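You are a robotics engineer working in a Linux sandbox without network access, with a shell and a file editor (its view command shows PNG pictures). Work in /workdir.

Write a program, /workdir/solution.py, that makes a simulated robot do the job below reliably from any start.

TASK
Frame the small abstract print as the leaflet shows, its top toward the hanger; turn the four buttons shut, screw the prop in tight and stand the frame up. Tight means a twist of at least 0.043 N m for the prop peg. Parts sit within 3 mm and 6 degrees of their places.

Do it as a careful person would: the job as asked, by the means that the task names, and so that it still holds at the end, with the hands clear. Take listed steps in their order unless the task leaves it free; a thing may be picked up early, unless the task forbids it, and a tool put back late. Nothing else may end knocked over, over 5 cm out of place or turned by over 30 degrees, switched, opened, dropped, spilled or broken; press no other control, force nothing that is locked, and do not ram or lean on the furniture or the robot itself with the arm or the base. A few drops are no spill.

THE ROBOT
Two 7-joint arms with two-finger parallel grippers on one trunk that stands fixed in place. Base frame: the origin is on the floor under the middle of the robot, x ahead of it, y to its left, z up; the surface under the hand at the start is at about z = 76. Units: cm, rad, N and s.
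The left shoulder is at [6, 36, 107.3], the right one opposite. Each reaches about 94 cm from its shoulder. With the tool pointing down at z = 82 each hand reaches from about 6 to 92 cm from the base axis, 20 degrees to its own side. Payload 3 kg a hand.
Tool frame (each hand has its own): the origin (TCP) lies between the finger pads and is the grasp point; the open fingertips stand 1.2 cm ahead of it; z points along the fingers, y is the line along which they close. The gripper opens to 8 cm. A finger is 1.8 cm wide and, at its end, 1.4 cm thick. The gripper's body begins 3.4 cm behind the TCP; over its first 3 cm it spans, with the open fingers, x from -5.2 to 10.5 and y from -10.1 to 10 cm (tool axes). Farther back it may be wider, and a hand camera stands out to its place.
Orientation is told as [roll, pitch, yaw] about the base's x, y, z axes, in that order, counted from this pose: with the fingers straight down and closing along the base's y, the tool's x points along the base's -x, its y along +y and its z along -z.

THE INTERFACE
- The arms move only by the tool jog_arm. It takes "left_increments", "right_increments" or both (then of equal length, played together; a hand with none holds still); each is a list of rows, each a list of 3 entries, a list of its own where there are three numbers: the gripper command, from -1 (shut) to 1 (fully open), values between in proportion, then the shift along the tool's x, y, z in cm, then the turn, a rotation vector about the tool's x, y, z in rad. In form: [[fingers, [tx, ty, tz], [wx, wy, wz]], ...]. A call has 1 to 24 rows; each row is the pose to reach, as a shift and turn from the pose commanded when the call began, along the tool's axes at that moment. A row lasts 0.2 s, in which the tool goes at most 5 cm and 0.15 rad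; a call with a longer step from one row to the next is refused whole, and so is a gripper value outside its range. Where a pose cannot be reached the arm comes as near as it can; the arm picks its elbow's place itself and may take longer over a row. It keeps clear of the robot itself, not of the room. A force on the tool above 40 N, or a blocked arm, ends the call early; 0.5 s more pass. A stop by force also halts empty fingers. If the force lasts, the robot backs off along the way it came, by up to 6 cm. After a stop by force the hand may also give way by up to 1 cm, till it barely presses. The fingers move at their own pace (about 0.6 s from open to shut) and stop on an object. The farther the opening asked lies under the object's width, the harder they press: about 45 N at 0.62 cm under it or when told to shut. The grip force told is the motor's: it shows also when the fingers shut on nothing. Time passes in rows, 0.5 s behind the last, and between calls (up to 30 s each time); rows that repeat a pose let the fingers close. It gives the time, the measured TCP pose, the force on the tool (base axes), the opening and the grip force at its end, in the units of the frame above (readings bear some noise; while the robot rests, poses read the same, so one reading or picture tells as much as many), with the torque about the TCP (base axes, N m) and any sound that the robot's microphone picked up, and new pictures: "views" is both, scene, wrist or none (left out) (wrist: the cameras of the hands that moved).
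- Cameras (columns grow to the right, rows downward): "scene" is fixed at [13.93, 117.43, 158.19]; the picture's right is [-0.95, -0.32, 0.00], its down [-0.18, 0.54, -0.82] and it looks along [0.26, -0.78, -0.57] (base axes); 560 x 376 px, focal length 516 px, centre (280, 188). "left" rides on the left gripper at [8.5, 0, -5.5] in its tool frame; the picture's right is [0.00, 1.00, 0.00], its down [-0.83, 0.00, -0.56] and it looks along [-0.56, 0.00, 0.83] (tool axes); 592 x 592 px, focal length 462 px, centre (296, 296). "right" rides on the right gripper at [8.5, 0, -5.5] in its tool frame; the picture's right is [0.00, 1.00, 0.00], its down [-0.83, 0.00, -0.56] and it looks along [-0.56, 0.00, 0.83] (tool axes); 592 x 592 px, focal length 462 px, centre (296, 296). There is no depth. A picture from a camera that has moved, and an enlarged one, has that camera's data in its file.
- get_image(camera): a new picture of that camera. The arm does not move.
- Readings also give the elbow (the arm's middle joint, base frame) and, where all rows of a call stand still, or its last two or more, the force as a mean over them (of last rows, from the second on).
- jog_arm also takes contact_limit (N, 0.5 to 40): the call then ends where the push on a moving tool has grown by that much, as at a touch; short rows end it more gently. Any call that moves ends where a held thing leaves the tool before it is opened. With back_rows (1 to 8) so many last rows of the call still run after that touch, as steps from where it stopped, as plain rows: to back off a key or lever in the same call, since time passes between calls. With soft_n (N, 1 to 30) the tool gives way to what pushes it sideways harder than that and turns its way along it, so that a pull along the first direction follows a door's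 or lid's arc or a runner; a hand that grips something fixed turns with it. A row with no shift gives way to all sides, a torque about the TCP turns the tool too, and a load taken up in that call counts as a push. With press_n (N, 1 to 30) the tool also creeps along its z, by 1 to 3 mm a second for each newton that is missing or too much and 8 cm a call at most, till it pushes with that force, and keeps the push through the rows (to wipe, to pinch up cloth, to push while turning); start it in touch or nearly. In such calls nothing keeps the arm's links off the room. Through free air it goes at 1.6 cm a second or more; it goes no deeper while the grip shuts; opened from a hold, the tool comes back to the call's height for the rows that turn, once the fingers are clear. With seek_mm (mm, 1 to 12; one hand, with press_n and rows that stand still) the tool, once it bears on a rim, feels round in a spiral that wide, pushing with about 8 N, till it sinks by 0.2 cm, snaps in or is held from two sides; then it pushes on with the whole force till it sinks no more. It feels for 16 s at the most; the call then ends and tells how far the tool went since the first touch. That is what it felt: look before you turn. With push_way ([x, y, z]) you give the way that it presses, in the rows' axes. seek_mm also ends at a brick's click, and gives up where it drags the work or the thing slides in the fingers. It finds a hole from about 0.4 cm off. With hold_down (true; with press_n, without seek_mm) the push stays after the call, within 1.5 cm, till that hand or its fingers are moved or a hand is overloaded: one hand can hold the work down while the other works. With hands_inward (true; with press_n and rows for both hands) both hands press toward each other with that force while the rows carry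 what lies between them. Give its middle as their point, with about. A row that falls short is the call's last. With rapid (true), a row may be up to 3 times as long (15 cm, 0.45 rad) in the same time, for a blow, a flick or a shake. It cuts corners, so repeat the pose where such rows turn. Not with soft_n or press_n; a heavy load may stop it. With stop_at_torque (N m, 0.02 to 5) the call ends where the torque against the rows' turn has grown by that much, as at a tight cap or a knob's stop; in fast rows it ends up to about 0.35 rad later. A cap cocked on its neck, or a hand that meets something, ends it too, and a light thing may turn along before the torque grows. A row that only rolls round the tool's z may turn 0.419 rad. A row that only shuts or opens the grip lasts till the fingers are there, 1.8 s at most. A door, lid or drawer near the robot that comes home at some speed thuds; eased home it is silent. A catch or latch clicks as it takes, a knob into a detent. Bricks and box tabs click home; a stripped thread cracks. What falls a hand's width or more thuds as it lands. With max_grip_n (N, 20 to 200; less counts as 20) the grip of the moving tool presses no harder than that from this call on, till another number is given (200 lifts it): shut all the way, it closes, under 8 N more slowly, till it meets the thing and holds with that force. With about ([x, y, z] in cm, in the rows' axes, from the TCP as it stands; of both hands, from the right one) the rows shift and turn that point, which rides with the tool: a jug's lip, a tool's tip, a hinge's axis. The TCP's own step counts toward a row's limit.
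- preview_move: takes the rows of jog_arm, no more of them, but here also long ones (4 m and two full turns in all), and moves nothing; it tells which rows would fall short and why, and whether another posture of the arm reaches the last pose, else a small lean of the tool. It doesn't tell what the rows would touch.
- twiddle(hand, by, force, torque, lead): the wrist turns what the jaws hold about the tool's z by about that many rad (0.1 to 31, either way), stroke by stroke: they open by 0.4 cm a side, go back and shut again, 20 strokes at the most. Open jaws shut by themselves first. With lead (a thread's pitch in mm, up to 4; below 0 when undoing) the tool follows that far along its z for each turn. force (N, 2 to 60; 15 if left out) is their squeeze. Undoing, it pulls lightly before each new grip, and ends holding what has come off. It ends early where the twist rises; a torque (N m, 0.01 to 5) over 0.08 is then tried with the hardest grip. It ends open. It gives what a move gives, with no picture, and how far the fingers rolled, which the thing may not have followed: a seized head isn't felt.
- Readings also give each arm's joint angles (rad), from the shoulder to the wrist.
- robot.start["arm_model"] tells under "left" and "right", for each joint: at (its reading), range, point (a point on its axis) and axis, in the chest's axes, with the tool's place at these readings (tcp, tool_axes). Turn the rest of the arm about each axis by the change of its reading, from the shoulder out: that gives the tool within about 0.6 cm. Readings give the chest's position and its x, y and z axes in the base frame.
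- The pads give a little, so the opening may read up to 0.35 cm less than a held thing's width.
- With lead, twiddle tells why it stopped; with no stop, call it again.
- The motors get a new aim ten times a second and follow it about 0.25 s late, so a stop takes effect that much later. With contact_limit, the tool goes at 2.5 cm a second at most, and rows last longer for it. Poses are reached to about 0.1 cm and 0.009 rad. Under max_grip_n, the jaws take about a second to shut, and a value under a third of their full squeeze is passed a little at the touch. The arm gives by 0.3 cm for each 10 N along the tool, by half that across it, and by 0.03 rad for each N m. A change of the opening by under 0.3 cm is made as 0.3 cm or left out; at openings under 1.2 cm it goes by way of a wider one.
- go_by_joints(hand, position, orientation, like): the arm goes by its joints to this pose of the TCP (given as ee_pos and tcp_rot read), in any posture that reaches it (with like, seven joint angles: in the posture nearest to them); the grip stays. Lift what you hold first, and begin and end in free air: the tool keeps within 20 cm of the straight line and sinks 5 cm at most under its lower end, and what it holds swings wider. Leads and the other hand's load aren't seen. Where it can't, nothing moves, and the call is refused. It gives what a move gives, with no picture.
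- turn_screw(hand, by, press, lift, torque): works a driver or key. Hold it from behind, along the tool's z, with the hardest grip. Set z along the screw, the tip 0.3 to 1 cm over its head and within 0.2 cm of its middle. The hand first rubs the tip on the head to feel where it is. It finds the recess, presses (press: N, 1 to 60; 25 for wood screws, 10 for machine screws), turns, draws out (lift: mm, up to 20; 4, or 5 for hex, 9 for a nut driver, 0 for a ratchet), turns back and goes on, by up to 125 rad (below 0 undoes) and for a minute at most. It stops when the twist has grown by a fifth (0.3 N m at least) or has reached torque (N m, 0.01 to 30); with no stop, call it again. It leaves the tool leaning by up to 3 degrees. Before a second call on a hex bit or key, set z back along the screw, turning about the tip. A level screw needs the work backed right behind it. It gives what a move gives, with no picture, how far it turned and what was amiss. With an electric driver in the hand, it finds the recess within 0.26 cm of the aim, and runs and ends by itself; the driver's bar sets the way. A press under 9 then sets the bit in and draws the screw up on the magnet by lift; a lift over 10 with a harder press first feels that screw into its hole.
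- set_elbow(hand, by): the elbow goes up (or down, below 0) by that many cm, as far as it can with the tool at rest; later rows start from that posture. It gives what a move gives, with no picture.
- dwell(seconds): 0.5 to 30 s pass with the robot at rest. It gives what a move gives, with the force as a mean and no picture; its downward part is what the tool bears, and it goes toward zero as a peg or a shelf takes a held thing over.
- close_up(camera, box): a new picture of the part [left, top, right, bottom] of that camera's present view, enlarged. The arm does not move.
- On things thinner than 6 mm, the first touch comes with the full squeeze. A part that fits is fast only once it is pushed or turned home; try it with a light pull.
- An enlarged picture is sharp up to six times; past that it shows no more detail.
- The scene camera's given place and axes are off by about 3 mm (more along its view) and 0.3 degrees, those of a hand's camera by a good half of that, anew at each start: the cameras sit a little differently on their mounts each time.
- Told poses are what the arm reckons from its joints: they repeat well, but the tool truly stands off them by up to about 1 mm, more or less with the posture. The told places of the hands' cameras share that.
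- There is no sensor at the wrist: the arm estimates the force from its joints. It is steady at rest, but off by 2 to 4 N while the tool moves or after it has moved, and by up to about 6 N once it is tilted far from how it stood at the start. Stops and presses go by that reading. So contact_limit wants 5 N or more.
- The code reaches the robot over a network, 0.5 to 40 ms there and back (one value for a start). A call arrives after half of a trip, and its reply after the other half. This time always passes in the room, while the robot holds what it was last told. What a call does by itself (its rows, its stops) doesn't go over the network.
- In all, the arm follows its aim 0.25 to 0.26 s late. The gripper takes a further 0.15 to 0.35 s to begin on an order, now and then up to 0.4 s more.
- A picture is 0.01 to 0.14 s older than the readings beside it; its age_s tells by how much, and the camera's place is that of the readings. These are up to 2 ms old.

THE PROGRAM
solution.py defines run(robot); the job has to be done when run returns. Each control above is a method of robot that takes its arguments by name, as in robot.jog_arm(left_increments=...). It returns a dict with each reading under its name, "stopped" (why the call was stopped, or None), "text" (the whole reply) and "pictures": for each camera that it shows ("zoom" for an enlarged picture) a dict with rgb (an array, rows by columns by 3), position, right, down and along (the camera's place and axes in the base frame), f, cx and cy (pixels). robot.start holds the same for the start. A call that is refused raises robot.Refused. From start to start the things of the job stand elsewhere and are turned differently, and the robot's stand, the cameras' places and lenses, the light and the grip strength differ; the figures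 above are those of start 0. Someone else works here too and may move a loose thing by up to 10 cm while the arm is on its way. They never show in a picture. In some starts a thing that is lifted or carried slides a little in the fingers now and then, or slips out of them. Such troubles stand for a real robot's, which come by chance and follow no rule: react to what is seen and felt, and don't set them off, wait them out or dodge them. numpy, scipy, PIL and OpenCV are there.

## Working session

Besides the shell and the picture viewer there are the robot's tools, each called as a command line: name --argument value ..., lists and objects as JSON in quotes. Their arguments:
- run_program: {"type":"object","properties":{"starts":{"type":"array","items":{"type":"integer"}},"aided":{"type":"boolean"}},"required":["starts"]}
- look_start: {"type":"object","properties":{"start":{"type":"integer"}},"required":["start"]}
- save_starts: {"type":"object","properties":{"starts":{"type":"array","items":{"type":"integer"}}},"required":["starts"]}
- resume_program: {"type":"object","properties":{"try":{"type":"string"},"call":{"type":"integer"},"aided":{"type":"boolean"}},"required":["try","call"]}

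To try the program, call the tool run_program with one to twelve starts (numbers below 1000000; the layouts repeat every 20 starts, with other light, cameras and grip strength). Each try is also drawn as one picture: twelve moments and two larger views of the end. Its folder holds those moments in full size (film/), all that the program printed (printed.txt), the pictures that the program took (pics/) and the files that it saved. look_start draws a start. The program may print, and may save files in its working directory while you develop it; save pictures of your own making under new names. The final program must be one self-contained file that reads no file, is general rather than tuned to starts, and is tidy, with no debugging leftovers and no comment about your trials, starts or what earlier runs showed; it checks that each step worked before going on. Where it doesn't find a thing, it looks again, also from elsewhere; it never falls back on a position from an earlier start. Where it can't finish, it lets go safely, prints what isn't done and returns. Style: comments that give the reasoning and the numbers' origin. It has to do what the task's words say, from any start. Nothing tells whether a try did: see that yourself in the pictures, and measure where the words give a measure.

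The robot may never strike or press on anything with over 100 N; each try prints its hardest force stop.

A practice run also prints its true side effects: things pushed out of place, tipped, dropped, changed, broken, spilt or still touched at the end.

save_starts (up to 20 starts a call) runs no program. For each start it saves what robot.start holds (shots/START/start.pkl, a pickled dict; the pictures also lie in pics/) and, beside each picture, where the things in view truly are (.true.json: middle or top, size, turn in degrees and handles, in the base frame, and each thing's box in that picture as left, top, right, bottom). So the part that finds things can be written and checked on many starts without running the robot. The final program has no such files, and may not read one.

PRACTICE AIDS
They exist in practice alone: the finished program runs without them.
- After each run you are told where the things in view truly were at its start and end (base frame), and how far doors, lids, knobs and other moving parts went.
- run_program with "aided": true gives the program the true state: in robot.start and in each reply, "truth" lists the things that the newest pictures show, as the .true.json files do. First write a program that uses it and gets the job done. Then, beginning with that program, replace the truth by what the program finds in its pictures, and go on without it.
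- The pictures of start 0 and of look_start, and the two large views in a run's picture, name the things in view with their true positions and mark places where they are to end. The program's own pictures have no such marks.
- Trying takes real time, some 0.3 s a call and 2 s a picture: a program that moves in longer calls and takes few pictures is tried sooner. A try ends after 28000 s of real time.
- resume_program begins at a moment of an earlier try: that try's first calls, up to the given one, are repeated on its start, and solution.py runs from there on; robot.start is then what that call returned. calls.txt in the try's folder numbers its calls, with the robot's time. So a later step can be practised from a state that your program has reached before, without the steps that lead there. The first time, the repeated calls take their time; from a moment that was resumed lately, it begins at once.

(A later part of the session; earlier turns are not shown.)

```bash
cd /workdir; cat src/b_vision.py
```

```text
# ---------------------------------------------------------------- the parts
# Sizes were measured in close pictures. A part's x runs along its length toward the picture's
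# bottom (away from the hanger), and its origin is the middle of its upper face as it lies.
TABLE = 76.0
FRAME = np.array([10.55, 8.0])       # half sizes
REBATE = np.array([9.0, 6.45])
PLATE = np.array([8.9, 6.35])        # pane, mount, print and backing alike: 1 mm of play a side
WINDOW = np.array([6.95, 4.62])
THICK = 0.3
BOSS = 7.25                          # from the backing's middle
BOSS_RADIUS, BOSS_HEIGHT = 1.1, 1.0
PEG_RADIUS, PEG_LENGTH = 0.6, 8.3
FRAME_DEPTH = 2.2
ON_RAILS = TABLE + 2.6 + THICK       # upper face of a plate on its rails

# Everything that has to be found is bluer (or, the backing, redder) than what surrounds it, so
# edges are sought in blue minus red, which shadows hardly change.
COOL = np.array([-1.0, 0.0, 1.0])
YELLOW = np.array([0.0, 1.5, -1.5])
BRIGHT = np.ones(3) / 3 ** 0.5
ANY = np.zeros(3)


class View:
    """A hand camera's picture with the camera's place."""

    def __init__(self, picture, mount_error):
        self.rgb = picture["rgb"].astype(np.float32)
        self.f, self.centre = picture["f"], np.array([picture["cx"], picture["cy"]])
        self.told = Pose(picture["position"], np.array([picture[k] for k in ("right", "down", "along")]).T)
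        self.camera = self.told * mount_error

    def project(self, points, camera=None):
        q = (camera or self.camera).inv()(points)
        return self.centre + self.f * q[..., :2] / np.maximum(q[..., 2:], 1e-3)

    def sample(self, pixels):
        """Colours at the pixels; NaN outside the picture."""
        grid = (pixels - 0.5).astype(np.float32).reshape(-1, pixels.shape[-2], 2)
        colours = cv2.remap(self.rgb, grid, None, cv2.INTER_LINEAR, borderValue=[np.nan] * 3)
        return colours.reshape(pixels.shape[:-1] + (3,))

    def colour(self, pose, middle, half):
        """The mean colour of a rectangle on a part's face."""
        ticks = np.linspace(-1, 1, 9)
        spots = np.stack(np.meshgrid(ticks * half[0], ticks * half[1], [0]), -1)[:, :, 0] + middle
        return self.sample(self.project(pose(spots))).mean((0, 1))

    def coolness(self, pose, middle, half):
        colour = self.colour(pose, middle, half)
        return colour @ COOL / colour.sum()


def sides(half):
    """For each side of a rectangle: its middle, its outward normal and half its run."""
    for axis in (0, 1):
        for sign in (1, -1):
            out = np.eye(3)[axis] * sign
            yield out * half[axis], out, np.eye(3)[1 - axis] * half[1 - axis]


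def pieces(middle, out, run, tint):
    """An edge cut into pieces of about 2 cm, less 0.5 cm at each corner: (middle, half run, normal, tint)."""
    length = np.linalg.norm(run) - 0.5
    n = max(2, round(length))
    return [(middle + unit(run) * length * (2 * i + 1 - n) / n, unit(run) * length / n, out, tint) for i in range(n)]


def outline(half, eye, tint, hole=False):
    """The edges of a plate that show against the background from eye: where a side face shows, its far edge."""
    edges = []
    for middle, out, run in sides(half):
        out = -out if hole else out
        face_shows = (eye - middle) @ out > 0
        lower = face_shows == (eye[2] > 0)
        edges += pieces(middle - Z * THICK * lower, out, run, tint)
    return edges


def cool_edges(eye):
    return outline(PLATE, eye, COOL)


def mount_edges(eye):
    return outline(PLATE, eye, BRIGHT) + outline(WINDOW, eye, COOL, hole=True)


def plain_edges(eye):
    return outline(PLATE, eye, ANY)


def backing_edges(eye):
    return [piece for side in sides(PLATE) for piece in pieces(*side, YELLOW)]


def full_frame_edges(eye):
    """The outer edge of the frame's back: lighter than a side face, bluer than the table."""
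    return [piece for middle, out, run in sides(FRAME) for piece in pieces(middle, out, run, BRIGHT if (eye - middle) @ out > 0 else COOL)]


def frame_edges(eye):
    """The same, with the rebate's rim where its wall shows."""
    walls = [(middle, -out, run) for middle, out, run in sides(REBATE) if (eye - middle) @ out < 0]
    return full_frame_edges(eye) + [piece for wall in walls for piece in pieces(*wall, BRIGHT)]


def flank_edges(eye):
    """The front and back edges of the frame's side faces that show."""
    faces = [(middle, run) for middle, out, run in sides(FRAME) if (eye - middle) @ out > 0]
    return [piece for middle, run in faces for z, out in ((0, Z), (-FRAME_DEPTH, -Z)) for piece in pieces(middle + Z * z, out, run, COOL)]


def shank_edges(eye):
    """The two sides of the peg's lower half; its origin is the tip of its thread."""
    across = unit(np.cross(Z, eye))
    return [piece for out in (across, -across) for piece in pieces(out * PEG_RADIUS + Z * 2.8, out, Z * 2.3, -BRIGHT)]


def peg_edges(eye):
    """The sides and the round top of the peg where it sticks out of its block."""
    across, ball = unit(np.cross(Z, eye)), Z * (PEG_LENGTH - PEG_RADIUS)
    up = unit(np.cross(eye - ball, across))
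    edges = [piece for out in (across, -across) for piece in pieces(out * PEG_RADIUS + Z * 5.3, out, Z * 2.8, -BRIGHT)]
    for a in np.linspace(-1, 1, 5):
        out, run = up * math.cos(a) + across * math.sin(a), across * math.cos(a) - up * math.sin(a)
        edges.append((ball + out * PEG_RADIUS, run * 0.08, out, -BRIGHT))
    return edges


def boss_edges(eye):
    """The boss's outline: its top's rim on the far side, its foot on the near one."""
    outs = [turn(Z, a) @ X for a in np.arange(16) * math.pi / 8]
    return [(out * BOSS_RADIUS - Z * BOSS_HEIGHT * (out @ eye > 0), np.cross(Z, out) * 0.12, out, -BRIGHT) for out in outs]


# flank: how far a side face may seem to stick out; turn: how far round the search goes.
Part = namedtuple("Part", "name edges half tint flank turn")
THE_FRAME = Part("frame", frame_edges, FRAME, COOL, 1.2, deg(90))
THE_FULL_FRAME = THE_FRAME._replace(edges=full_frame_edges)
THE_PANE = Part("pane", cool_edges, PLATE, COOL, 0, deg(30))
THE_MOUNT = Part("window mount", mount_edges, PLATE, COOL, 0, deg(30))
THE_PRINT = Part("print", cool_edges, PLATE, COOL, 0, deg(30))
THE_BACKING = Part("backing", plain_edges, PLATE, YELLOW, 0, deg(30))


class Edges:
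    """A part's edges as one view should show them, and the picture's answer across each piece."""

    STEP = 0.5   # px between samples across an edge

    def __init__(self, view, model, pose, reach):
        self.view = view
        middle, run, out, tint = map(np.array, zip(*model(pose.inv()(view.camera.p))))
        self.points, self.out = middle, out
        spots = view.project(pose(middle[:, None] + run[:, None] * np.linspace(-0.9, 0.9, 14)[:, None]))
        self.pixels = view.project(pose(middle))
        way = spots[:, -1] - spots[:, 0]
        normal = way[:, ::-1] * [1, -1] / np.linalg.norm(way, axis=1, keepdims=True)
        self.normal = normal * np.sign(np.sum(normal * (view.project(pose(middle + out * 0.1)) - self.pixels), 1))[:, None]
        self.offsets = np.arange(-reach, reach + 0.01, self.STEP)
        across = np.arange(-reach - 1, reach + 1.01, self.STEP)
        profile = view.sample(spots[:, :, None] + self.normal[:, None, None] * across[:, None]).mean(1)
        inside, outside = profile[:, :-4], profile[:, 4:]
        step = (inside - outside) / (np.nan_to_num(profile).mean((1, 2))[:, None, None] + 20)
        self.answer = np.nan_to_num(np.where(tint.any(1)[:, None], np.maximum(np.sum(step * tint[:, None], 2), 0), np.linalg.norm(step, axis=2)))

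    def shift(self, pose, camera=None):
        """How far each piece has moved across itself, in px, with the part at this pose."""
        return np.sum((self.view.project(pose(self.points), camera) - self.pixels) * self.normal, 1)

    def peaks(self):
        """Where each piece's strongest answer lies, and a weight that is 0 if there is no clear edge."""
        rows, k = np.arange(len(self.answer)), np.argmax(self.answer[:, 1:-1], 1) + 1
        a, b, c = (self.answer[rows, k + i] for i in (-1, 0, 1))
        clear = (b >= a) & (b >= c) & (b > 0.025)    # grain gives about 0.01
        where = self.offsets[k] + self.STEP * (a - c) / np.minimum(2 * (a - 2 * b + c), -1e-9)
        return np.where(clear, where, 0), clear * np.minimum(b / 0.08, 1)


def in_plane(x, y, yaw):
    return nudge(np.array([x, y, 0, 0, 0, yaw]))


def sweep(view, model, pose, shift, angle):
    """The best pose on a grid of shifts and turns in the part's own plane."""
    scale = view.f / np.linalg.norm(view.camera.p - pose.p)
    edges = Edges(view, model, pose, math.ceil(scale * (shift + 10 * angle)) + 2)
    slope = np.array([edges.shift(pose * in_plane(*d)) for d in np.eye(3) * 0.01]) / 0.01
    s, a = np.linspace(-shift, shift, 31), np.linspace(-angle, angle, 25)
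    grid = np.stack(np.meshgrid(s, s, a), -1).reshape(-1, 3)
    index = np.clip(np.rint((grid @ slope - edges.offsets[0]) / edges.STEP).astype(int), 0, len(edges.offsets) - 1)
    # The root keeps one strong edge from outvoting several faint ones.
    score = np.sqrt(edges.answer)[np.arange(len(edges.answer)), index].sum(1)
    return pose * in_plane(*grid[np.argmax(score)])


FLAT = np.array([5, 5, 1e-3, 1e-5, 1e-5, 1])    # spreads for a part known to lie flat at its height
LOOSE = np.array([5, 5, 0.3, 0.005, 0.005, 1])  # the same, seen by a camera whose place is less sure


def fit(view, model, pose, shift=1.0, angle=deg(4), spread=FLAT):
    """Fit the model's edges to the picture, from within shift and angle of the pose.

    spread is how far the part may be off in each of its six freedoms. Returns the pose and, for
    each side, the share of its pieces that lie on an edge in the picture.
    """
    while shift > 0.25:
        pose = sweep(view, model, pose, shift, angle)
        shift, angle = shift / 3, angle / 3
    v = np.zeros(6)
    for reach in (3, 2, 2):
        edges = Edges(view, model, pose * nudge(v * spread), reach)
        where, weight = edges.peaks()
        # A good piece is found to about 0.3 px.
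        v = least_squares(lambda v: np.r_[(edges.shift(pose * nudge(v * spread)) - where) * weight / 0.3, v],
                          v, loss="soft_l1").x
    pose = pose * nudge(v * spread)
    hit = (weight > 0) & (np.abs(edges.shift(pose) - where) < 1)
    side = np.argmax(edges.out @ np.array([X, -X, Y, -Y]).T, 1)
    return pose, np.array([hit[side == k].mean() for k in np.unique(side)])


def sound(hits):
    """A true fit has nearly all pieces on edges, but one side may be hidden; a false one has under half."""
    return np.sort(hits)[1:].mean() >= 0.75 and np.sort(hits)[1] >= 0.55


def search(view, part, around, reach):
    """The part's rough pose within reach of `around`: where each half of each side differs from what lies outside it."""
    cell, margin = 0.25, 56
    n = round(reach / cell)
    ticks = np.arange(-n - margin, n + margin + 1) * cell
    grid = np.stack(np.meshgrid(ticks, ticks, [0], indexing="ij"), -1)[:, :, 0]
    best = (-np.inf, around)
    for yaw in np.arange(-part.turn, part.turn + 0.01, deg(3)):
        pose = around * in_plane(0, 0, yaw)
        colours = view.sample(view.project(pose(grid)))
        shade = np.nan_to_num(colours @ part.tint / (colours.sum(2) + 30)).astype(np.float32)
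        steps = []
        for middle, out, run in sides(part.half):
            mean = cv2.blur(shade, np.rint(np.abs(out * 0.75 + run * 0.8) / cell).astype(int)[1::-1].tolist())
            for at in (middle - run / 2, middle + run / 2):
                (a, b, _), (c, d, _) = (np.rint((at + out * w) / cell).astype(int) + margin for w in (-0.6, part.flank + 0.6))
                steps.append(mean[a:a + 2 * n + 1, b:b + 2 * n + 1] - mean[c:c + 2 * n + 1, d:d + 2 * n + 1])
        score = np.sqrt(np.maximum(steps, 0)).mean(0) + np.sqrt(np.maximum(np.min(steps, 0), 0))
        i, j = np.unravel_index(np.argmax(score), score.shape)
        if score[i, j] > best[0]:
            best = score[i, j], pose * in_plane((i - n) * cell, (j - n) * cell, 0)
    return best[1]


def search_peg(view, around, reach):
    """The upright peg's rough pose: where a line is darker than what lies to both sides of it, all the way up."""
    ticks = np.arange(-reach, reach + 0.01, 0.2)
    axes = around.p + np.stack(np.meshgrid(ticks, ticks, np.linspace(2.8, 8, 9)), -1).reshape(-1, 9, 3)
    across = unit(np.cross(Z, view.camera.p - around.p))
    left, middle, right = (view.sample(view.project(axes + across * d)).sum(2) + 30 for d in (-1, 0, 1))
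    score = np.sqrt(np.maximum(np.nan_to_num(1 - middle / np.minimum(left, right)), 0)).mean(1)
    return Pose(axes[np.argmax(score), 0] - Z * 2.8)


def best_supported(view, model, poses):
    """Of the poses, the one whose edges show best, and the share of its pieces that do."""
    shares = [np.mean(weight * (1 - np.abs(where) / 12)) for where, weight in (Edges(view, model, pose, 4).peaks() for pose in poses)]
    return poses[np.argmax(shares)], max(shares)


def calibrate(views, frame):
    """How the camera sits on its mount, from views of the frame all round. Returns that and the frame's pose."""
    seen = [Edges(view, frame_edges, fit(view, frame_edges, frame, spread=LOOSE)[0], 2) for view in views]
    peaks = [edges.peaks() for edges in seen]

    def misfit(v):
        # The mount is told to about 2 mm and 0.2 degrees, each pose of the arm to about 0.3 mm.
        mount, pose = nudge(v[:6] * np.repeat([0.2, deg(0.2)], 3)), frame * in_plane(*v[6:9])
        parts = [v[:6], v[9:]]
        for edges, (where, weight), arm in zip(seen, peaks, v[9:].reshape(-1, 6) * np.repeat([0.03, deg(0.03)], 3)):
            parts.append((edges.shift(pose, edges.view.told * mount * nudge(arm)) - where) * weight / 0.3)
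        return np.concatenate(parts)

    v = least_squares(misfit, np.zeros(9 + 6 * len(views)), loss="soft_l1").x
    return nudge(v[:6] * np.repeat([0.2, deg(0.2)], 3)), frame * in_plane(*v[6:9])
```

```bash
cd /workdir; sed -n 1,420p src/c_steps.py
```

```text
# ---------------------------------------------------------------- handling
LEDGE = -1.25         # the rebate's floor, from the frame's back
PINCH_PITCH = deg(57)
OVERLAP = 1.15        # so much of the 1.75 cm pad takes hold of a plate
CARRY_TILT = deg(42)  # a plate held by its faces keeps the wide gripper body clear of the table from here up
PEG_TOP = 8.6         # of the peg screwed home, over the frame's back
HANDOVER = deg(50)
STANDING = deg(108)
HARD, LIGHT = 200, 20


def tool_down(point, yaw):
    return Pose(point, turn(Z, yaw) @ DOWN)


def under_edge(edge, inward, pitch, opening, overlap, camera):
    """The tool pose, pitched down toward `inward`, whose lower pad bears on `edge` at `overlap` from its tip."""
    z = inward * math.cos(pitch) - Z * math.sin(pitch)
    x = np.cross(Z, inward)
    x *= np.sign(x @ camera)
    up = inward * math.sin(pitch) + Z * math.cos(pitch)
    return Pose(edge + up * opening / 2 + z * (overlap - TIP), np.array([x, np.cross(z, x), z]).T)


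def slant_gap(slant):
    """The opening at which one pad is on a plate's edge and the other's tip on its face."""
    return OVERLAP * math.tan(slant) + THICK / math.cos(slant)


def entering(frame, seat, tilt, gap, height):
    """A plate with its left side raised by tilt, its low edge `gap` from the rebate's right wall and `height` over seat."""
    return frame * Pose([0, gap - REBATE[1], seat + height], turn(X, tilt)) * Pose([0, PLATE[1], THICK])


def raised(foot, angle):
    """The frame tilted up by angle, with its bottom on the table at foot."""
    return foot * Pose(Z * FRAME_DEPTH / 2 * abs(math.cos(angle)), turn(Y, angle)) * Pose([-FRAME[0], 0, FRAME_DEPTH / 2])


def check_arrow(view, picture):
    """The dark arrow on the print's back has the barbs of its head 2.5 cm from the middle, toward the top."""
    top, bottom = (view.colour(picture, [x, 1.5, 0], [0.3, 0.3]).sum() for x in (-2.5, 2.5))
    if top > 0.8 * bottom:
        raise Trouble("the arrow on the print does not point to the hanger")


def flat(pose, z):
    return level(*pose.p[:2], z, pose.yaw)


class Job:
    def __init__(self, robot):
        self.cell = Cell(robot)
        self.left, self.right = self.cell.left, self.cell.right
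        self.frame = None      # as last seen
        self.places = {}       # the plates on their rails, as last seen
        self.laid = 0          # plates in the frame

    # ------------------------------------------------------------ moving
    def go(self, hand, *goals, step=4.0):
        """Move through free air; a stop or a pose out of reach is trouble."""
        stopped = hand.move(*goals, step=step)
        if stopped:
            raise Trouble(f"the {hand.name} arm did not get to {goals[-1].p.round(1)}: {stopped}")
        if not close(hand.aim, hand.pose, 0.15, 0.012):   # free, it comes closer than that to its true aim
            hand.aim = hand.pose

    def park(self, hand):
        """Go out of the way and back to the plain posture, elbow up, from which each joint has room to turn."""
        home = camera_pose([28, 36 * hand.side, 124], [46, 36 * hand.side, TABLE])
        if not close(hand.aim, home, 0.01, 0.01):
            hand.move(home)
            hand.swing(home, [0, -0.7, 0, 2.4, 0, 1.6, 0])

    def hand_for(self, *points):
        """The hand that has all the points nearest to the middle of its reach."""
        return min((self.left, self.right), key=lambda hand: max(abs(math.dist(p[:2], (6, 36 * hand.side)) - 52) for p in points))

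    def holds(self, hand, width):
        return width * 0.5 < hand.read("opening") < width + 0.25

    # ------------------------------------------------------------ looking
    def picture(self, hand):
        return View(self.cell.call("get_image", camera=hand.name)["pictures"][hand.name], hand.mount_error)

    def look(self, hand, eye, target, down=X):
        hand.move(camera_pose(eye, target, down))
        return self.picture(hand)

    def look_down(self, hand, part, aside=(0, 0)):
        """A picture from 34 cm over the part, or from as near to there as the arm reaches well."""
        return self.look(hand, [np.clip(part.p[0] - 2 + aside[0], 28, 52), part.p[1] + aside[1], TABLE + 37], part.p)

    def find(self, hand, part, guess, reach):
        """Search for the part from high up, from one viewpoint after another."""
        hand.asked = 8
        for dx, dy in ((0, 0), (-12, 0), (12, 0), (0, -12), (0, 12)):
            target = guess.p + [dx, dy, 0]
            view = self.look(hand, [np.clip(target[0] - 20, 26, 45), target[1], TABLE + 52], target)
            pose, hits = fit(view, part.edges, search(view, part, guess, reach), spread=LOOSE)
            if sound(hits) and hits.min() > 0.5:
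                return flat(pose, guess.p[2])
        raise Trouble(f"the {part.name} is nowhere to be seen")

    def measure(self, hand, part, guess, look):
        """The part's exact pose in a picture that look(guess) takes; if it has gone from there, it is sought first."""
        for _ in range(3):
            view = look(guess)
            pose, hits = fit(view, part.edges, guess)
            if sound(hits):
                return pose, view
            guess = self.find(hand, part, guess, 12)
        raise Trouble(f"the {part.name} does not show clearly")

    def measure_plate(self, hand, part, aside=(0, 0)):
        self.places[part.name], view = self.measure(hand, part, self.places[part.name], lambda at: self.look_down(hand, at, aside))
        return self.places[part.name], view

    def measure_frame(self, hand, look):
        frame, view = self.measure(hand, THE_FRAME if self.laid < 4 else THE_FULL_FRAME, self.frame, look)
        self.frame = frame if abs(wrap(frame.yaw - self.frame.yaw)) < math.pi / 2 else frame * in_plane(0, 0, math.pi)
        return view

    def inspect_frame(self, hand):
        return self.measure_frame(hand, lambda frame: self.look_down(hand, frame))

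    def watch_frame(self, hand):
        """Measure the frame from the hand's own side, where it can stay while the other hand works."""
        def look(frame):
            aside = frame.R[:, 1] * hand.side
            eye = frame.p + aside * 18 + Z * 33
            return self.look(hand, [min(eye[0], 62), *eye[1:]], frame.p + Z * 4, aside)
        return self.measure_frame(hand, look)

    def calibrate(self, hand):
        """Find how the hand's camera sits on its mount, by looking at the frame from all round."""
        self.frame = self.find(hand, THE_FRAME, self.frame, 12)
        views = [self.look_down(hand, self.frame)]
        for yaw in (80, 0, -80)[::hand.side]:
            way = turn(Z, deg(yaw)) @ X
            views.append(self.look(hand, self.frame.p - way * 17 + Z * 31, self.frame.p, way))
        hand.mount_error, self.frame = calibrate(views, self.frame)
        self.park(hand)

    # ------------------------------------------------------------ the frame
    def survey(self):
        """The frame lies between two boards: pane and mount on its left, print, backing and peg on its right."""
        self.park(self.right)
        self.park(self.left)
        self.frame = self.find(self.left, THE_FRAME, level(52, 10, TABLE + FRAME_DEPTH, 0), 28)
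        self.park(self.left)
        x, y = self.frame.p[:2]
        picture = self.find(self.right, THE_PRINT, level(x - 7, y - 21, ON_RAILS, 0), 14)
        self.park(self.right)
        mount = self.find(self.left, THE_MOUNT, level(picture.p[0], y + 19, ON_RAILS, 0), 12)
        self.park(self.left)
        # On each board the two plates lie 16 cm apart.
        self.places = {THE_PANE.name: mount * in_plane(0, 16, 0), THE_MOUNT.name: mount,
                       THE_PRINT.name: picture, THE_BACKING.name: picture * in_plane(0, -16, 0)}
        self.bench = np.array([picture.p[0], (picture.p[1] + mount.p[1]) / 2])
        self.calibrate(self.right)
        self.calibrate(self.left)

    def place_frame(self):
        """Lay the frame between the boards, hanger toward the robot, far enough back to leave room to pinch the print."""
        hand, goal = self.left, level(self.bench[0] + 13.3, self.bench[1], TABLE + FRAME_DEPTH, 0)
        for _ in range(4):
            view = self.inspect_frame(hand)
            top, bottom = (view.coolness(self.frame, [end * (FRAME[0] + REBATE[0]) / 2, 0, 0], [0.25, 1.5]) for end in (-1, 1))
            if bottom < top:    # the hanger is brass
                self.frame = self.frame * in_plane(0, 0, math.pi)
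            if close(self.frame, goal, 1.0, deg(4)):
                return
            self.move_frame(hand, goal)
        raise Trouble("the frame could not be laid in place")

    def move_frame(self, hand, goal):
        """Carry the frame by its near rail. To turn round it has to rise over the boards' rails."""
        end = min((-1, 1), key=lambda s: self.frame([s, 0, 0])[0])
        half_turn = end == 1
        rail = self.frame([end * (FRAME[0] + REBATE[0]) / 2, 0, TIP + LEDGE + self.laid * THICK + 0.2])
        grip = tool_down(rail, wrap(self.frame.yaw, math.pi) + hand.side * math.pi / 2 * (1 if half_turn else -1))
        hand.asked = 3.0
        self.go(hand, grip.shifted(Z * 8), grip.shifted(Z * 2))
        if not hand.move(grip, step=0.4, contact_limit=12):
            hand.jaws(0, max_grip_n=HARD)
        if self.holds(hand, FRAME[0] - REBATE[0]):
            held, start = self.frame.inv() * grip, self.frame.shifted(Z * (4.5 if half_turn else 0.3))
            angle = wrap(goal.yaw - self.frame.yaw + math.pi / 2 * half_turn) - math.pi / 2 * half_turn
            steps = np.linspace(0, 1, 31 if half_turn else 11)
            if not (hand.move(start * held, step=1.5)
                    or hand.follow([start.turned(Z, angle * s, start.p).shifted((goal.p - self.frame.p) * s) * held for s in steps])):
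                hand.move(goal * held, step=0.6)
            self.frame = flat(hand.pose * held.inv(), goal.p[2])
        hand.jaws(3)
        self.go(hand, hand.aim.shifted(Z * 10))

    def pull_frame(self):
        """Draw the frame forward, with the fingertips behind its near rail, to where it will have room to stand."""
        x, y = self.bench
        within_reach = 6 + math.sqrt(76 ** 2 - (y + 36) ** 2) - BOSS   # of the right hand, which brings backing and peg
        goal = max(min(x, within_reach), x - 7, 35)
        for _ in range(3):
            if self.frame.p[0] < goal + 1.5:
                return
            hook = tool_down(self.frame([1.3 - REBATE[0], 0, LEDGE + self.laid * THICK + TIP]), self.frame.yaw)
            way = X * (goal - self.frame.p[0])
            hand = self.hand_for(hook.p, hook.p + way)
            self.park(self.right if hand is self.left else self.left)
            hand.asked = 8
            self.go(hand, hook.shifted(Z * 8), hook.shifted(Z))
            hand.move(hook.shifted(-Z * 0.1), step=0.3)
            hand.move(hand.aim.shifted(way - X * 0.4), step=1)
            self.go(hand, hand.aim.shifted(X * 0.2 + Z * 10))
            self.frame = self.frame.shifted(way)
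            self.inspect_frame(hand)
        raise Trouble("the frame could not be drawn forward")

    # ------------------------------------------------------------ the plates
    def pinch_up(self, hand, plate, camera):
        """Close on the plate's left edge from aslant, one pad under it, and raise that edge till the pads lie flat."""
        inward = -plate.R[:, 1]
        edge = plate([0, PLATE[1], -THICK])
        up = inward * math.sin(PINCH_PITCH) + Z * math.cos(PINCH_PITCH)
        hand.asked = slant_gap(PINCH_PITCH) + 0.7
        start = under_edge(edge - up * 0.35, inward, PINCH_PITCH, hand.asked, OVERLAP, camera)
        back = -start.R[:, 2]
        if camera @ X > 0:    # the wrist has the room to turn half round only clockwise
            self.go(hand, tool_down(start.p + Z * 16, -math.pi / 2))
        self.go(hand, start.shifted(back * 3 + Z * 8), start.shifted(back * 3))
        hand.follow([start.shifted(back * d) for d in (2, 1.2, 0.6, 0.2, 0)])
        hand.jaws(0, max_grip_n=HARD)
        radius = PLATE[1] + 5

        def rolled(s):
            tilt, pitch = CARRY_TILT * s, PINCH_PITCH + (CARRY_TILT - PINCH_PITCH) * s
            at = edge + radius * (Z * math.sin(tilt) + inward * (1 - math.cos(tilt)))
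            return under_edge(at, inward, pitch, slant_gap(pitch - tilt), OVERLAP, camera)
        hand.follow([rolled(s) for s in np.arange(1, 11) / 10])
        hand.move(hand.aim.shifted(Z * 5), step=1.5)
        return self.holds(hand, THICK)

    def turn_over(self, hand):
        start = Pose([*hand.aim.p[:2], TABLE + 23], hand.aim.R)
        self.go(hand, start, *[start.turned(start.R[:, 2], -a, start.p) for a in (math.pi / 2, math.pi)])

    def in_hand(self, hand, watcher, model, held, shift):
        """How the plate lies in the hand, as the watcher sees it. The pads keep it in its plane."""
        view = self.picture(watcher)
        for reach in (shift, 2):
            plate, hits = fit(view, model, hand.pose * held, reach, deg(5) * reach, np.array([5, 5, 0.1, 0.01, 0.01, 1]))
            if np.sort(hits)[1] >= 0.4 and hits.mean() >= 0.6:
                return hand.pose.inv() * plate, view
        raise Trouble("the plate does not show in the hand")

    def hover(self, hand, watcher, model, place, held):
        """Carry the plate to its place over the frame and look how it lies in the hand."""
        goal = place * held.inv()
        self.go(hand, Pose([hand.aim.p[0], goal.p[1], max(goal.p[2], hand.aim.p[2])], goal.R), goal)
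        return self.in_hand(hand, watcher, model, held, 1.0)

    def line_up(self, hand, watcher, model, place, held):
        """Bring the plate to the place, well within its 1 mm of play lengthwise, and return how it then rides on the aim.

        The arm sticks on tiny moves, so it corrects by coming anew from above; and the plate may slide
        between the pads at any time, so each round ends with a look.
        """
        bias = in_plane(0, 0, 0)
        for _ in range(6):
            aim = place * bias * held.inv()
            self.go(hand, aim.shifted(Z * 1.5), aim, aim, step=1)
            lag = place.inv() * hand.pose * held
            bias = in_plane(-0.6 * lag.p[0], 0, -0.6 * lag.yaw) * bias
            held = self.in_hand(hand, watcher, model, held, 0.7)[0]
            miss = place.inv() * hand.pose * held
            if abs(miss.p[0]) < 0.045 and abs(miss.yaw) < deg(0.35) and np.linalg.norm(miss.p[1:]) < 0.25:
                break
        return hand.aim.inv() * place * Pose([0, *miss.p[1:]])

    def lay_in(self, model, check=None):
        """Set the pinched plate's low edge in the rebate, let it down on the lower finger, and draw that out."""
        hand, inward, seat = self.left, -self.frame.R[:, 1], LEDGE + self.laid * THICK
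        place = entering(self.frame, seat, CARRY_TILT, 0.5, 6)
        held = under_edge(place([0, PLATE[1], -THICK]), inward, CARRY_TILT, THICK, OVERLAP, -X).inv() * place
        held, view = self.hover(hand, self.right, model, place, held)
        if check:
            check(view, hand.pose * held)
        held = self.line_up(hand, self.right, model, entering(self.frame, seat, CARRY_TILT, 0.5, 0.5 - seat), held)
        hand.move(*[entering(self.frame, seat, CARRY_TILT, gap, 0.1) * held.inv() for gap in (0.5, 0.2)], step=0.3)
        along = self.frame.inv()(hand.aim.p)[0] * self.frame.R[:, 0]
        overlap = TIP - held([0, PLATE[1], -THICK])[2]

        def lowered(tilt, pitch, opening, overlap):
            edge = entering(self.frame, seat, tilt, THICK * math.sin(tilt), 0)([0, PLATE[1], -THICK])
            return under_edge(edge + along, inward, pitch, opening, overlap, -X)
        hand.jaws(1.5)
        end_pitch, end_overlap = deg(70), 0.7
        end_tilt = math.asin((0.25 + 1.35 * math.cos(end_pitch) + end_overlap * math.sin(end_pitch) - seat) / (2 * PLATE[1]))
        stages = np.linspace([deg(39), CARRY_TILT, 1.5, overlap], [end_tilt, end_pitch, 9.5, end_overlap], 17)[1:]
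        stages[:, 2] = np.minimum(stages[:, 2], 5.5)
        hand.follow([lowered(*stage) for stage in stages], stages[:, 2])
        hand.move(hand.aim.shifted(-inward * 1.0), step=0.15)
        self.go(hand, hand.aim.shifted(Z * 4))

    def feel(self, hand, x):
        """How far over its seat the top plate lies at x, felt with the open fingertips near its two sides."""
        seat = LEDGE + self.laid * THICK
        touch = tool_down(self.frame([x, 0, seat + TIP]), self.frame.yaw)
        hand.asked = 7.6
        self.go(hand, Pose([*hand.aim.p[:2], touch.p[2] + 2.5 - seat], hand.aim.R), touch.shifted(Z * (2 - seat)), touch.shifted(Z * (0.6 - seat)))
        hand.move(touch.shifted(-Z * 0.25), step=0.1, contact_limit=6)
        return hand.pose.p[2] - touch.p[2]

    def settle(self, hand, watcher, part):
        """Check that the plate lies flat on its seat; one that has caught on the rim is rubbed in."""
        self.laid += 1
        for _ in range(3):
            for x in (4.5, -4.5):
                if self.feel(hand, x) > 0.15:
                    break
            else:
                self.go(hand, hand.aim.shifted(Z * 10))
                return
            here = hand.aim
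            hand.move(*[here.shifted(self.frame.R @ [dx, dy, 0]) for dx, dy in ((0, -0.3), (-0.4, -0.3), (0.4, -0.3), (0, 0.2))], step=0.15, press_n=5)
        raise Trouble(f"the {part.name} does not lie flat in the frame")

    def pick_by_edge(self, part, aside, camera):
        for _ in range(3):
            plate, _ = self.measure_plate(self.left, part, aside)
            if self.pinch_up(self.left, plate, camera):
                return
            self.left.asked = 3
            self.go(self.left, tool_down(self.left.aim.p + Z * 5, -math.pi / 2 * (camera @ X > 0)))
        raise Trouble(f"the {part.name} could not be picked up")

    def put_pane(self):
        self.pick_by_edge(THE_PANE, (-12, -12), -X)
        self.watch_frame(self.right)
        self.lay_in(cool_edges)
        self.settle(self.left, self.right, THE_PANE)

    def put_mount(self):
        """The mount is held across its border, one finger through the window."""
        hand, seat, tilt = self.left, LEDGE + THICK, deg(9)
        for _ in range(3):
            mount, _ = self.measure_plate(hand, THE_MOUNT)
            grip = tool_down(mount([0, (PLATE[1] + WINDOW[1]) / 2, TIP - THICK - 0.25]), mount.yaw)
            hand.asked = 3.2
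            self.go(hand, grip.shifted(Z * 8), grip.shifted(Z * 1.5))
            if not hand.move(grip, step=0.4, contact_limit=8):
                hand.jaws(0, max_grip_n=LIGHT)
            self.go(hand, grip.shifted(Z * 6), step=1.5)
            if self.holds(hand, PLATE[1] - WINDOW[1]):
                break
        else:
            raise Trouble("the window mount could not be picked up")
        self.watch_frame(self.right)
        held, _ = self.hover(hand, self.right, mount_edges, entering(self.frame, seat, tilt, 0.5, 6), grip.inv() * mount)
        held = self.line_up(hand, self.right, mount_edges, entering(self.frame, seat, tilt, 0.4, 0.5 - seat), held)
        low = math.asin((0.45 - seat) / (2 * PLATE[1]))
        hand.move(*[entering(self.frame, seat, *at) * held.inv() for at in ((tilt, 0.4, 0.1), (tilt, 0.05, 0.1), (low, 0, 0.05))], step=0.25)
        hand.jaws(3.2)
        self.go(hand, hand.aim.shifted(Z * 3))
        self.settle(hand, self.right, THE_MOUNT)

    def put_print(self):
        """The print lies face up with its top away from the robot: a half roll brings it face down, top to the hanger."""
        self.park(self.right)
        self.pick_by_edge(THE_PRINT, (0, 8), X)
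        self.turn_over(self.left)
        self.go(self.left, self.left.aim.shifted(Y * (self.frame.p[1] + 22 - self.left.aim.p[1])))
        self.watch_frame(self.right)
        self.lay_in(plain_edges, check_arrow)
        self.settle(self.left, self.right, THE_PRINT)

    def put_backing(self):
        """The backing is held by its boss."""
        hand, seat, tilt = self.right, LEDGE + 3 * THICK, deg(5)
        self.watch_frame(hand)
        self.pull_frame()
        self.park(self.left)
        for _ in range(3):
            backing, view = self.measure_plate(hand, THE_BACKING)
            grip = tool_down(backing([BOSS, 0, TIP + 0.25]), backing.yaw)
            hand.asked = 4
            self.go(hand, grip.shifted(Z * 9), grip.shifted(Z * 1.5))
            if not hand.move(grip, step=0.4, contact_limit=8):
                hand.jaws(0, max_grip_n=HARD)
            self.go(hand, grip.shifted(Z * 5), step=1.5)
            if self.holds(hand, 2 * BOSS_RADIUS):
                break
        else:
            raise Trouble("the backing could not be picked up")
        self.watch_frame(self.left)
        held, _ = self.hover(hand, self.left, backing_edges, entering(self.frame, seat, tilt, 0.5, 5), grip.inv() * backing)
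        held = self.line_up(hand, self.left, backing_edges, entering(self.frame, seat, tilt, 0.4, 0.5 - seat), held)
        stages = (tilt, 0.4, 0), (tilt, -0.05, 0), (tilt, 0.05, 0), (0, 0.05, -0.1)
        hand.move(*[entering(self.frame, seat, *at) * held.inv() for at in stages], step=0.2)
        hand.jaws(4)
        self.go(hand, hand.aim.shifted(Z * 3))
        self.settle(hand, self.left, THE_BACKING)

    # ------------------------------------------------------------ buttons, peg, standing up
    def turn_buttons(self):
        buttons = [np.array([5.25 * end, 7.2 * side, 0]) for side in (-1, 1) for end in (1, -1)]
        hand = self.hand_for(*self.frame(buttons))
        self.park(self.right)
        self.park(self.left)
        self.inspect_frame(hand)
        for button in buttons:
            angle = 0.0
            for _ in range(3):
                yaw = self.turn_button(hand, button, angle)
                self.inspect_frame(hand)
                angle = angle if yaw is None else wrap(yaw - self.frame.yaw)
                if angle > deg(84):
                    break
```

```bash
cd /workdir; sed -n '421,$p' src/c_steps.py
```

```text
            else:
                raise Trouble("a button could not be turned shut")
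        self.park(hand)

    def turn_button(self, hand, button, angle):
        """Turn the button by its tab from angle to square across the rail. Returns the tab's heading, if it was held."""
        pivot, yaw = self.frame(button), self.frame.yaw + angle
        back = -math.pi if hand is self.left else 0    # the left wrist has little room anticlockwise
        grip = tool_down(pivot - turn(Z, yaw) @ X * 1.3 * np.sign(button[1]) + Z * (0.55 + TIP), yaw + back)
        between = tool_down(grip.p + Z * 12, yaw + back / 2)
        hand.asked = 2.0
        self.go(hand, between, grip.shifted(Z * 4), grip.shifted(Z * 1.2))
        if not hand.move(grip, step=0.4, contact_limit=10):
            hand.jaws(0, max_grip_n=HARD)
        heading = None
        if self.holds(hand, 0.3):
            # The button is stiff enough to swing the frame, so the frame is pressed on the table through it.
            # It still gives by about 2 degrees.
            hand.follow([grip] * 4 + [grip.turned(Z, a, pivot) for a in np.linspace(0, deg(92) - angle, 14)], press_n=12)
            hand.aim = hand.pose
            heading = Pose(pivot, hand.pose.R @ DOWN).yaw - back
        hand.follow([hand.aim.shifted(Z * 0.2)] * 2, [hand.asked, 2.0])
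        self.go(hand, hand.aim.shifted(Z * 4), between)
        return heading

    def pick_peg(self, hand):
        """Take the peg by its top. The jaws centre it one way, so the camera looks along the other."""
        peg = Pose([*self.places[THE_BACKING.name]([12.8, 8, 0])[:2], TABLE + 0.6])
        hand.asked = 8
        for reach, way in ((3, 1), (12, 2), (3, 1), (12, 2.5), (3, 1)):
            view = self.look(hand, peg.p + [0, -11 * way, PEG_LENGTH + 14 * way], peg.p + Z * 5, Y)
            found, hits = fit(view, peg_edges, search_peg(view, peg, reach), 0.5, 0, FLAT * [1, 1, 1, 1, 1, 1e-5])
            if hits.mean() < 0.7:
                continue
            peg = found
            if way > 1:
                continue
            grip = tool_down(peg.p + Z * (PEG_LENGTH - 1), 0)
            hand.asked = 4
            self.go(hand, grip.shifted(Z * 6), grip.shifted(Z * 2.5))
            if not hand.move(grip, step=0.5, contact_limit=8):
                hand.jaws(0, max_grip_n=HARD)
            self.go(hand, grip.shifted(Z * 1), step=0.3)
            self.go(hand, grip.shifted(Z * 7), step=1)
            if self.holds(hand, 2 * PEG_RADIUS):
                return grip.inv() * peg
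        raise Trouble("the peg could not be picked up")

    def peg_miss(self, held):
        """The way from the peg's tip to the hole. Each camera sees both, and gives the part of it across its view."""
        boss, rows, sizes = Pose(self.frame([BOSS, 0, LEDGE + 4 * THICK + BOSS_HEIGHT])), [], []
        for hand in (self.left, self.right):
            view = self.picture(hand)
            hole, rim = fit(view, boss_edges, boss, 0.6, 0, FLAT * [1, 1, 1, 1, 1, 1e-5])
            peg, shank = fit(view, shank_edges, self.right.pose * held, 0.6, 0, np.array([0.2, 0.2, 1e-3, 0.03, 0.03, 1e-5]))
            if rim.mean() < 0.5 or shank.mean() < 0.5:
                raise Trouble("the peg and the boss do not show clearly")
            rows.append(unit(np.cross(Z, view.camera.p - hole.p))[:2])
            sizes.append(rows[-1] @ (hole.p - peg.p)[:2])
        return np.r_[np.linalg.solve(rows, sizes), 0]

    def screw_in_peg(self):
        hand = self.right
        held = self.pick_peg(hand)
        self.watch_frame(self.left)
        over = Pose(self.frame([BOSS, 0, BOSS_HEIGHT + 1.2])) * held.inv()
        self.go(hand, Pose([*over.p[:2], hand.aim.p[2]], over.R))
        for _ in range(6):
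            self.go(hand, over.shifted(Z * 1.5), over, over, step=1)
            miss = self.peg_miss(held)
            if np.linalg.norm(miss) < 0.06:
                self.go(hand, over.shifted(-Z * 1.0), step=0.3)
                hand.follow([hand.aim] * 8, press_n=7)
                hand.aim = hand.pose
                miss = self.peg_miss(held)
                if np.linalg.norm(miss) < 0.12:
                    break
            over = over.shifted(miss * 0.8)
        else:
            raise Trouble("the peg did not find its hole")
        # The thread has a pitch of 1 mm and about four turns. 0.065 N m is half as much again as is asked.
        rolled = []
        for _ in range(5):
            reply = self.cell.call("twiddle", hand=hand.name, by=16, force=20, torque=0.065, lead=1.0)
            hand.aim, hand.asked = hand.pose, hand.read("opening")
            rolled.append(reply["fingers rolled"])
            if reply["stopped"] and rolled[-1] < 0.5:
                break
        else:
            raise Trouble("the peg did not come tight")
        hand.jaws(4)
        self.go(hand, hand.aim.shifted(Z * 8), step=2)
        self.park(hand)

    def stand_up(self):
        """The left hand tips the frame up by its peg till the right one can take a rail by its faces and stand it."""
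        left, right = self.left, self.right
        self.watch_frame(left)
        self.park(left)
        foot = level(*self.frame([FRAME[0], 0, 0])[:2], TABLE, self.frame.yaw)
        # The hand leans back at first, the more the farther off it works, as it will lean forward in the end.
        lean = np.interp(foot.p[0], [45, 65], [deg(22), deg(45)])
        on_peg = Pose([BOSS, 0, PEG_TOP - 1.5], turn(Y, -lean) @ DOWN)
        grip = self.frame * on_peg
        left.asked = 4
        self.go(left, grip.shifted(-grip.R[:, 2] * 4 + Z * 8), grip.shifted(-grip.R[:, 2] * 4))
        if not left.move(grip, step=0.5, contact_limit=8):
            left.jaws(0, max_grip_n=HARD)
        if not self.holds(left, 2 * PEG_RADIUS):
            raise Trouble("the peg was not there to take hold of")
        left.follow([raised(foot, a) * on_peg for a in np.linspace(0, HANDOVER, 21)[1:]])
        on_rail = Pose([2 - FRAME[0], 0.6 - FRAME[1], -FRAME_DEPTH / 2], turn(Z, -deg(20)) @ np.array([-X, Z, Y]).T)
        # The peg turns a little between the pads, so the frame lags behind the hand.
        grip = raised(foot, HANDOVER - deg(5)) * on_rail
        back = -grip.R[:, 2]
        right.asked = 8
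        self.go(right, grip.shifted(back * 12 + Z * 8), grip.shifted(back * 8))
        tilts = [left.pose * on_peg.inv() * Pose(on_peg.p, turn(Y, -lag)) * Pose(-on_peg.p) for lag in np.radians(np.arange(-3, 20, 0.5))]
        tilted, share = best_supported(self.picture(right), flank_edges, tilts)
        if share < 0.3:
            raise Trouble("the tilted frame does not show clearly")
        grip = tilted * on_rail
        self.go(right, grip.shifted(back * 3))
        if not right.move(grip, step=0.5, contact_limit=10):
            right.jaws(0, max_grip_n=HARD)
        if not self.holds(right, FRAME_DEPTH):
            raise Trouble("the frame's rail was not there to take hold of")
        left.jaws(4)
        self.go(left, left.aim.shifted(Z * 18))
        self.park(left)
        start = level(*tilted([FRAME[0], 0, -FRAME_DEPTH / 2])[:2], TABLE, foot.yaw)
        angle = math.acos(tilted.R[2, 2])
        shift = X * min(self.bench[0] + 11 - start.p[0], 0)   # the peg has to end short of the leaflet
        right.follow([raised(start.shifted(shift * s + Z * 0.2), angle + (STANDING - angle) * s) * on_rail for s in np.linspace(0, 1, 21)])
        right.move(right.aim.shifted(-Z * 0.2), step=0.1)
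        right.follow([right.aim] * 3, [2.6, 3.2, 8])
        self.go(right, right.aim.shifted(-right.aim.R[:, 2] * 8), step=1.5)
        stands = [raised(start.shifted(shift + X * d), STANDING + deg(1)) for d in np.arange(-1.5, 1.6, 0.15)]
        if best_supported(self.picture(right), flank_edges, stands)[1] < 0.3:
            raise Trouble("the frame does not stand")
        self.go(right, right.aim.shifted(Z * 10 - Y * 5))
        self.park(right)

    def let_go(self):
        """Set down whatever a hand holds, right where it is, and take the hands away."""
        for hand in (self.right, self.left):
            hand.aim = hand.pose
            if hand.asked == 0 and hand.read("opening") > 0.1:
                hand.move(hand.aim.shifted(Z * (TABLE + 2 - hand.aim.p[2])), step=0.25, contact_limit=5)
                hand.jaws(hand.read("opening") + 1.5)
            hand.move(hand.aim.shifted(Z * max(TABLE + 30 - hand.aim.p[2], 0)), step=2)
            self.park(hand)


def run(robot):
    job = Job(robot)
    steps = [("finding the parts", job.survey), ("laying the frame ready", job.place_frame), ("the pane", job.put_pane),
             ("the window mount", job.put_mount), ("the print", job.put_print), ("the backing", job.put_backing),
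             ("the buttons", job.turn_buttons), ("the peg", job.screw_in_peg), ("standing the frame up", job.stand_up)]
    for i, (_, step) in enumerate(steps):
        try:
            step()
        except (Trouble, robot.Refused) as trouble:
            print(f"Stopped: {trouble}. Not done: {', '.join(name for name, _ in steps[i:])}.")
            job.let_go()
            return
    print("The print is framed and the frame stands.")
```

```bash
cd /workdir; ls runs | tail -5; ls runs/028_start4 runs/028_start4/pics; sed -n '/pick_by_edge/,$p' runs/028_start4/log.txt | cut -c1-200 | head -50
```

```text
026_start5
027_start0
028_start17
028_start4
028_start9
runs/028_start4:
calls.txt
film
film.png
log.txt
pics
printed.txt
solution.py

runs/028_start4/pics:
000_left.json
000_left.png
000_right.json
000_right.png
000_scene.json
000_scene.png
007_left.json
007_left.png
012_right.json
012_right.png
014_right.json
014_right.png
019_left.json
019_left.png
024_right.json
024_right.png
026_right.json
026_right.png
029_right.json
029_right.png
031_right.json
031_right.png
034_right.json
034_right.png
039_left.json
039_left.png
041_left.json
041_left.png
044_left.json
044_left.png
046_left.json
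046_left.png
049_left.json
049_left.png
054_left.json
054_left.png
068_left.json
068_left.png
071_left.json
071_left.png
081_left.json
081_left.png
083_left.json
083_left.png
085_left.json
085_left.png
088_left.json
088_left.png
090_left.json
090_left.png
092_left.json
092_left.png
58 l jog pinch_up<pick_by_edge [37.55 44.03 81.82] F [-0.8 -2.1 -1.1] w 3.01 q [-0.7, 0.1, 0.3, 2.7, 0.8, 0.7, -1.1] 
59 l jog pinch_up<pick_by_edge [37.55 42.38 79.34] F [-1.  -2.5  0.6] w 3.01 q [-0.7, 0.2, 0.3, 2.7, 0.9, 0.6, -1.2] 
      T pane [37.7, 36.8, 78.9] -89.0 1 [78.6, 79.2]
60 l jog pinch_up<pick_by_edge [37.56 42.37 79.52] F [-1.7 -1.8  5.1] w 1.95 q [-0.7, 0.2, 0.3, 2.7, 0.9, 0.7, -1.2] 
      T pane [37.7, 33.2, 78.7] -88.0 0 [78.6, 78.9]
      T mount [37.9, 21.0, 78.9] -89.0 2 [78.6, 79.2]
61 l jog pinch_up<pick_by_edge [37.64 40.31 86.4 ] F [-2.3 -1.6 -2.1] w 0.0 q [-0.7, 0.0, 0.3, 2.7, 0.9, 1.0, -1.2] 
62 l jog pinch_up<pick_by_edge [37.62 40.28 91.38] F [-1.2 -2.6 -2.1] w 0.0 q [-0.7, -0.1, 0.2, 2.7, 0.8, 1.2, -1.1] 
63 l jog pick_by_edge<put_pane [37.66 40.36 96.39] F [-0.3 -1.5 -0.7] w 3.01 q [-0.7, -0.7, 0.7, 2.9, 0.5, 0.9, -0.5] 
64 l jog look_down<measure [ 34.15  27.66 105.59] F [-0.3  0.2  0.2] w 3.01 q [-0.7, -0.9, 0.9, 2.6, 0.3, 1.6, -0.1] 
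65 pic left look_down<measure<measure_plate
    fit cool_edges [37.57 37.46 78.9 ] 1.94 d [-0.11  0.49  0.  ] [ 0.   -0.    0.77] [0.67 0.67 0.   0.  ]
66 l jog find<measure [ 31.97  37.02 119.88] F [-1.3  0.1 -0.3] w 8.0 q [-0.7, -0.8, 0.4, 2.3, 0.2, 1.9, -0.4] 
67 pic left find<measure<measure_plate
    fit cool_edges [37.75 31.78 78.98] 1.57 d [-0.05 -0.69  0.08] [-0.14 -0.11  0.4 ] [0.83 1.   0.   0.88]
68 l jog find<measure [ 29.91  36.98 118.77] F [-1.  -1.2  0.8] w 8.0 q [-0.7, -0.7, 0.5, 2.3, 0.1, 2.0, -0.4] 
69 pic left find<measure<measure_plate
    fit cool_edges [37.79 31.82 78.99] 1.55 d [-0.   -0.65  0.09] [-0.15 -0.09  0.37] [0.83 1.   0.   0.88]
70 l jog find<measure [ 36.84  36.97 120.84] F [-0.4 -1.5  0.7] w 8.0 q [-0.7, -0.7, 0.5, 2.3, 0.2, 1.8, -0.4] 
71 pic left find<measure<measure_plate
    fit cool_edges [37.77 31.78 79.15] 1.76 d [-0.03 -0.69  0.25] [-0.12 -0.13  0.59] [1.   1.   0.   0.75]
72 l jog find<measure [ 31.96  24.99 119.75] F [-1.3 -0.7 -0.6] w 8.0 q [-0.6, -0.8, 0.6, 2.3, 0.4, 2.0, -0.2] 
73 pic left find<measure<measure_plate
    fit cool_edges [37.75 31.85 79.07] 1.64 d [-0.05 -0.62  0.17] [-0.15 -0.02  0.47] [0.83 1.   0.   0.88]
74 l jog find<measure [ 31.93  48.94 119.82] F [-0.7 -1.3  0.6] w 8.0 q [-0.8, -0.7, 0.3, 2.3, -0.0, 1.8, -0.6] 
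75 pic left find<measure<measure_plate
    fit cool_edges [37.8  31.81 79.09] 1.67 d [ 0.   -0.66  0.19] [-0.13 -0.2   0.5 ] [0.83 1.   0.   0.88]
76 r jog let_go [ 34.96 -36.01 116.66] F [-0.5 -0.8 -0.3] w 8.0 q [-0.0, -0.7, 0.0, 2.4, 0.0, 1.6, -0.0] 
77 r jog park<let_go [ 34.96 -36.01 116.66] F [-0.5 -0.9 -0.3] w 8.0 q [-0.0, -0.7, 0.0, 2.4, 0.0, 1.6, -0.0] 
78 r go_ park<let_go [ 34.96 -36.   116.66] F [-0.5 -0.9 -0.2] w 8.0 q [-0.0, -0.7, 0.0, 2.4, 0.0, 1.6, -0.0] 
79 l jog let_go [ 31.94  48.95 119.81] F [-1.1 -0.6  1. ] w 8.0 q [-0.8, -0.7, 0.3, 2.3, -0.0, 1.8, -0.6] 
80 l jog park<let_go [ 34.94  36.04 116.64] F [-1.1 -0.7 -0.2] w 8.0 q [-0.7, -0.8, 0.5, 2.4, 0.3, 1.7, -0.3] 
81 l go_ park<let_go [ 34.96  36.07 116.65] F [ 0.4 -0.3  0.5] w 8.0 q [-0.0, -0.7, 0.0, 2.4, 0.0, 1.6, -0.0] 
```

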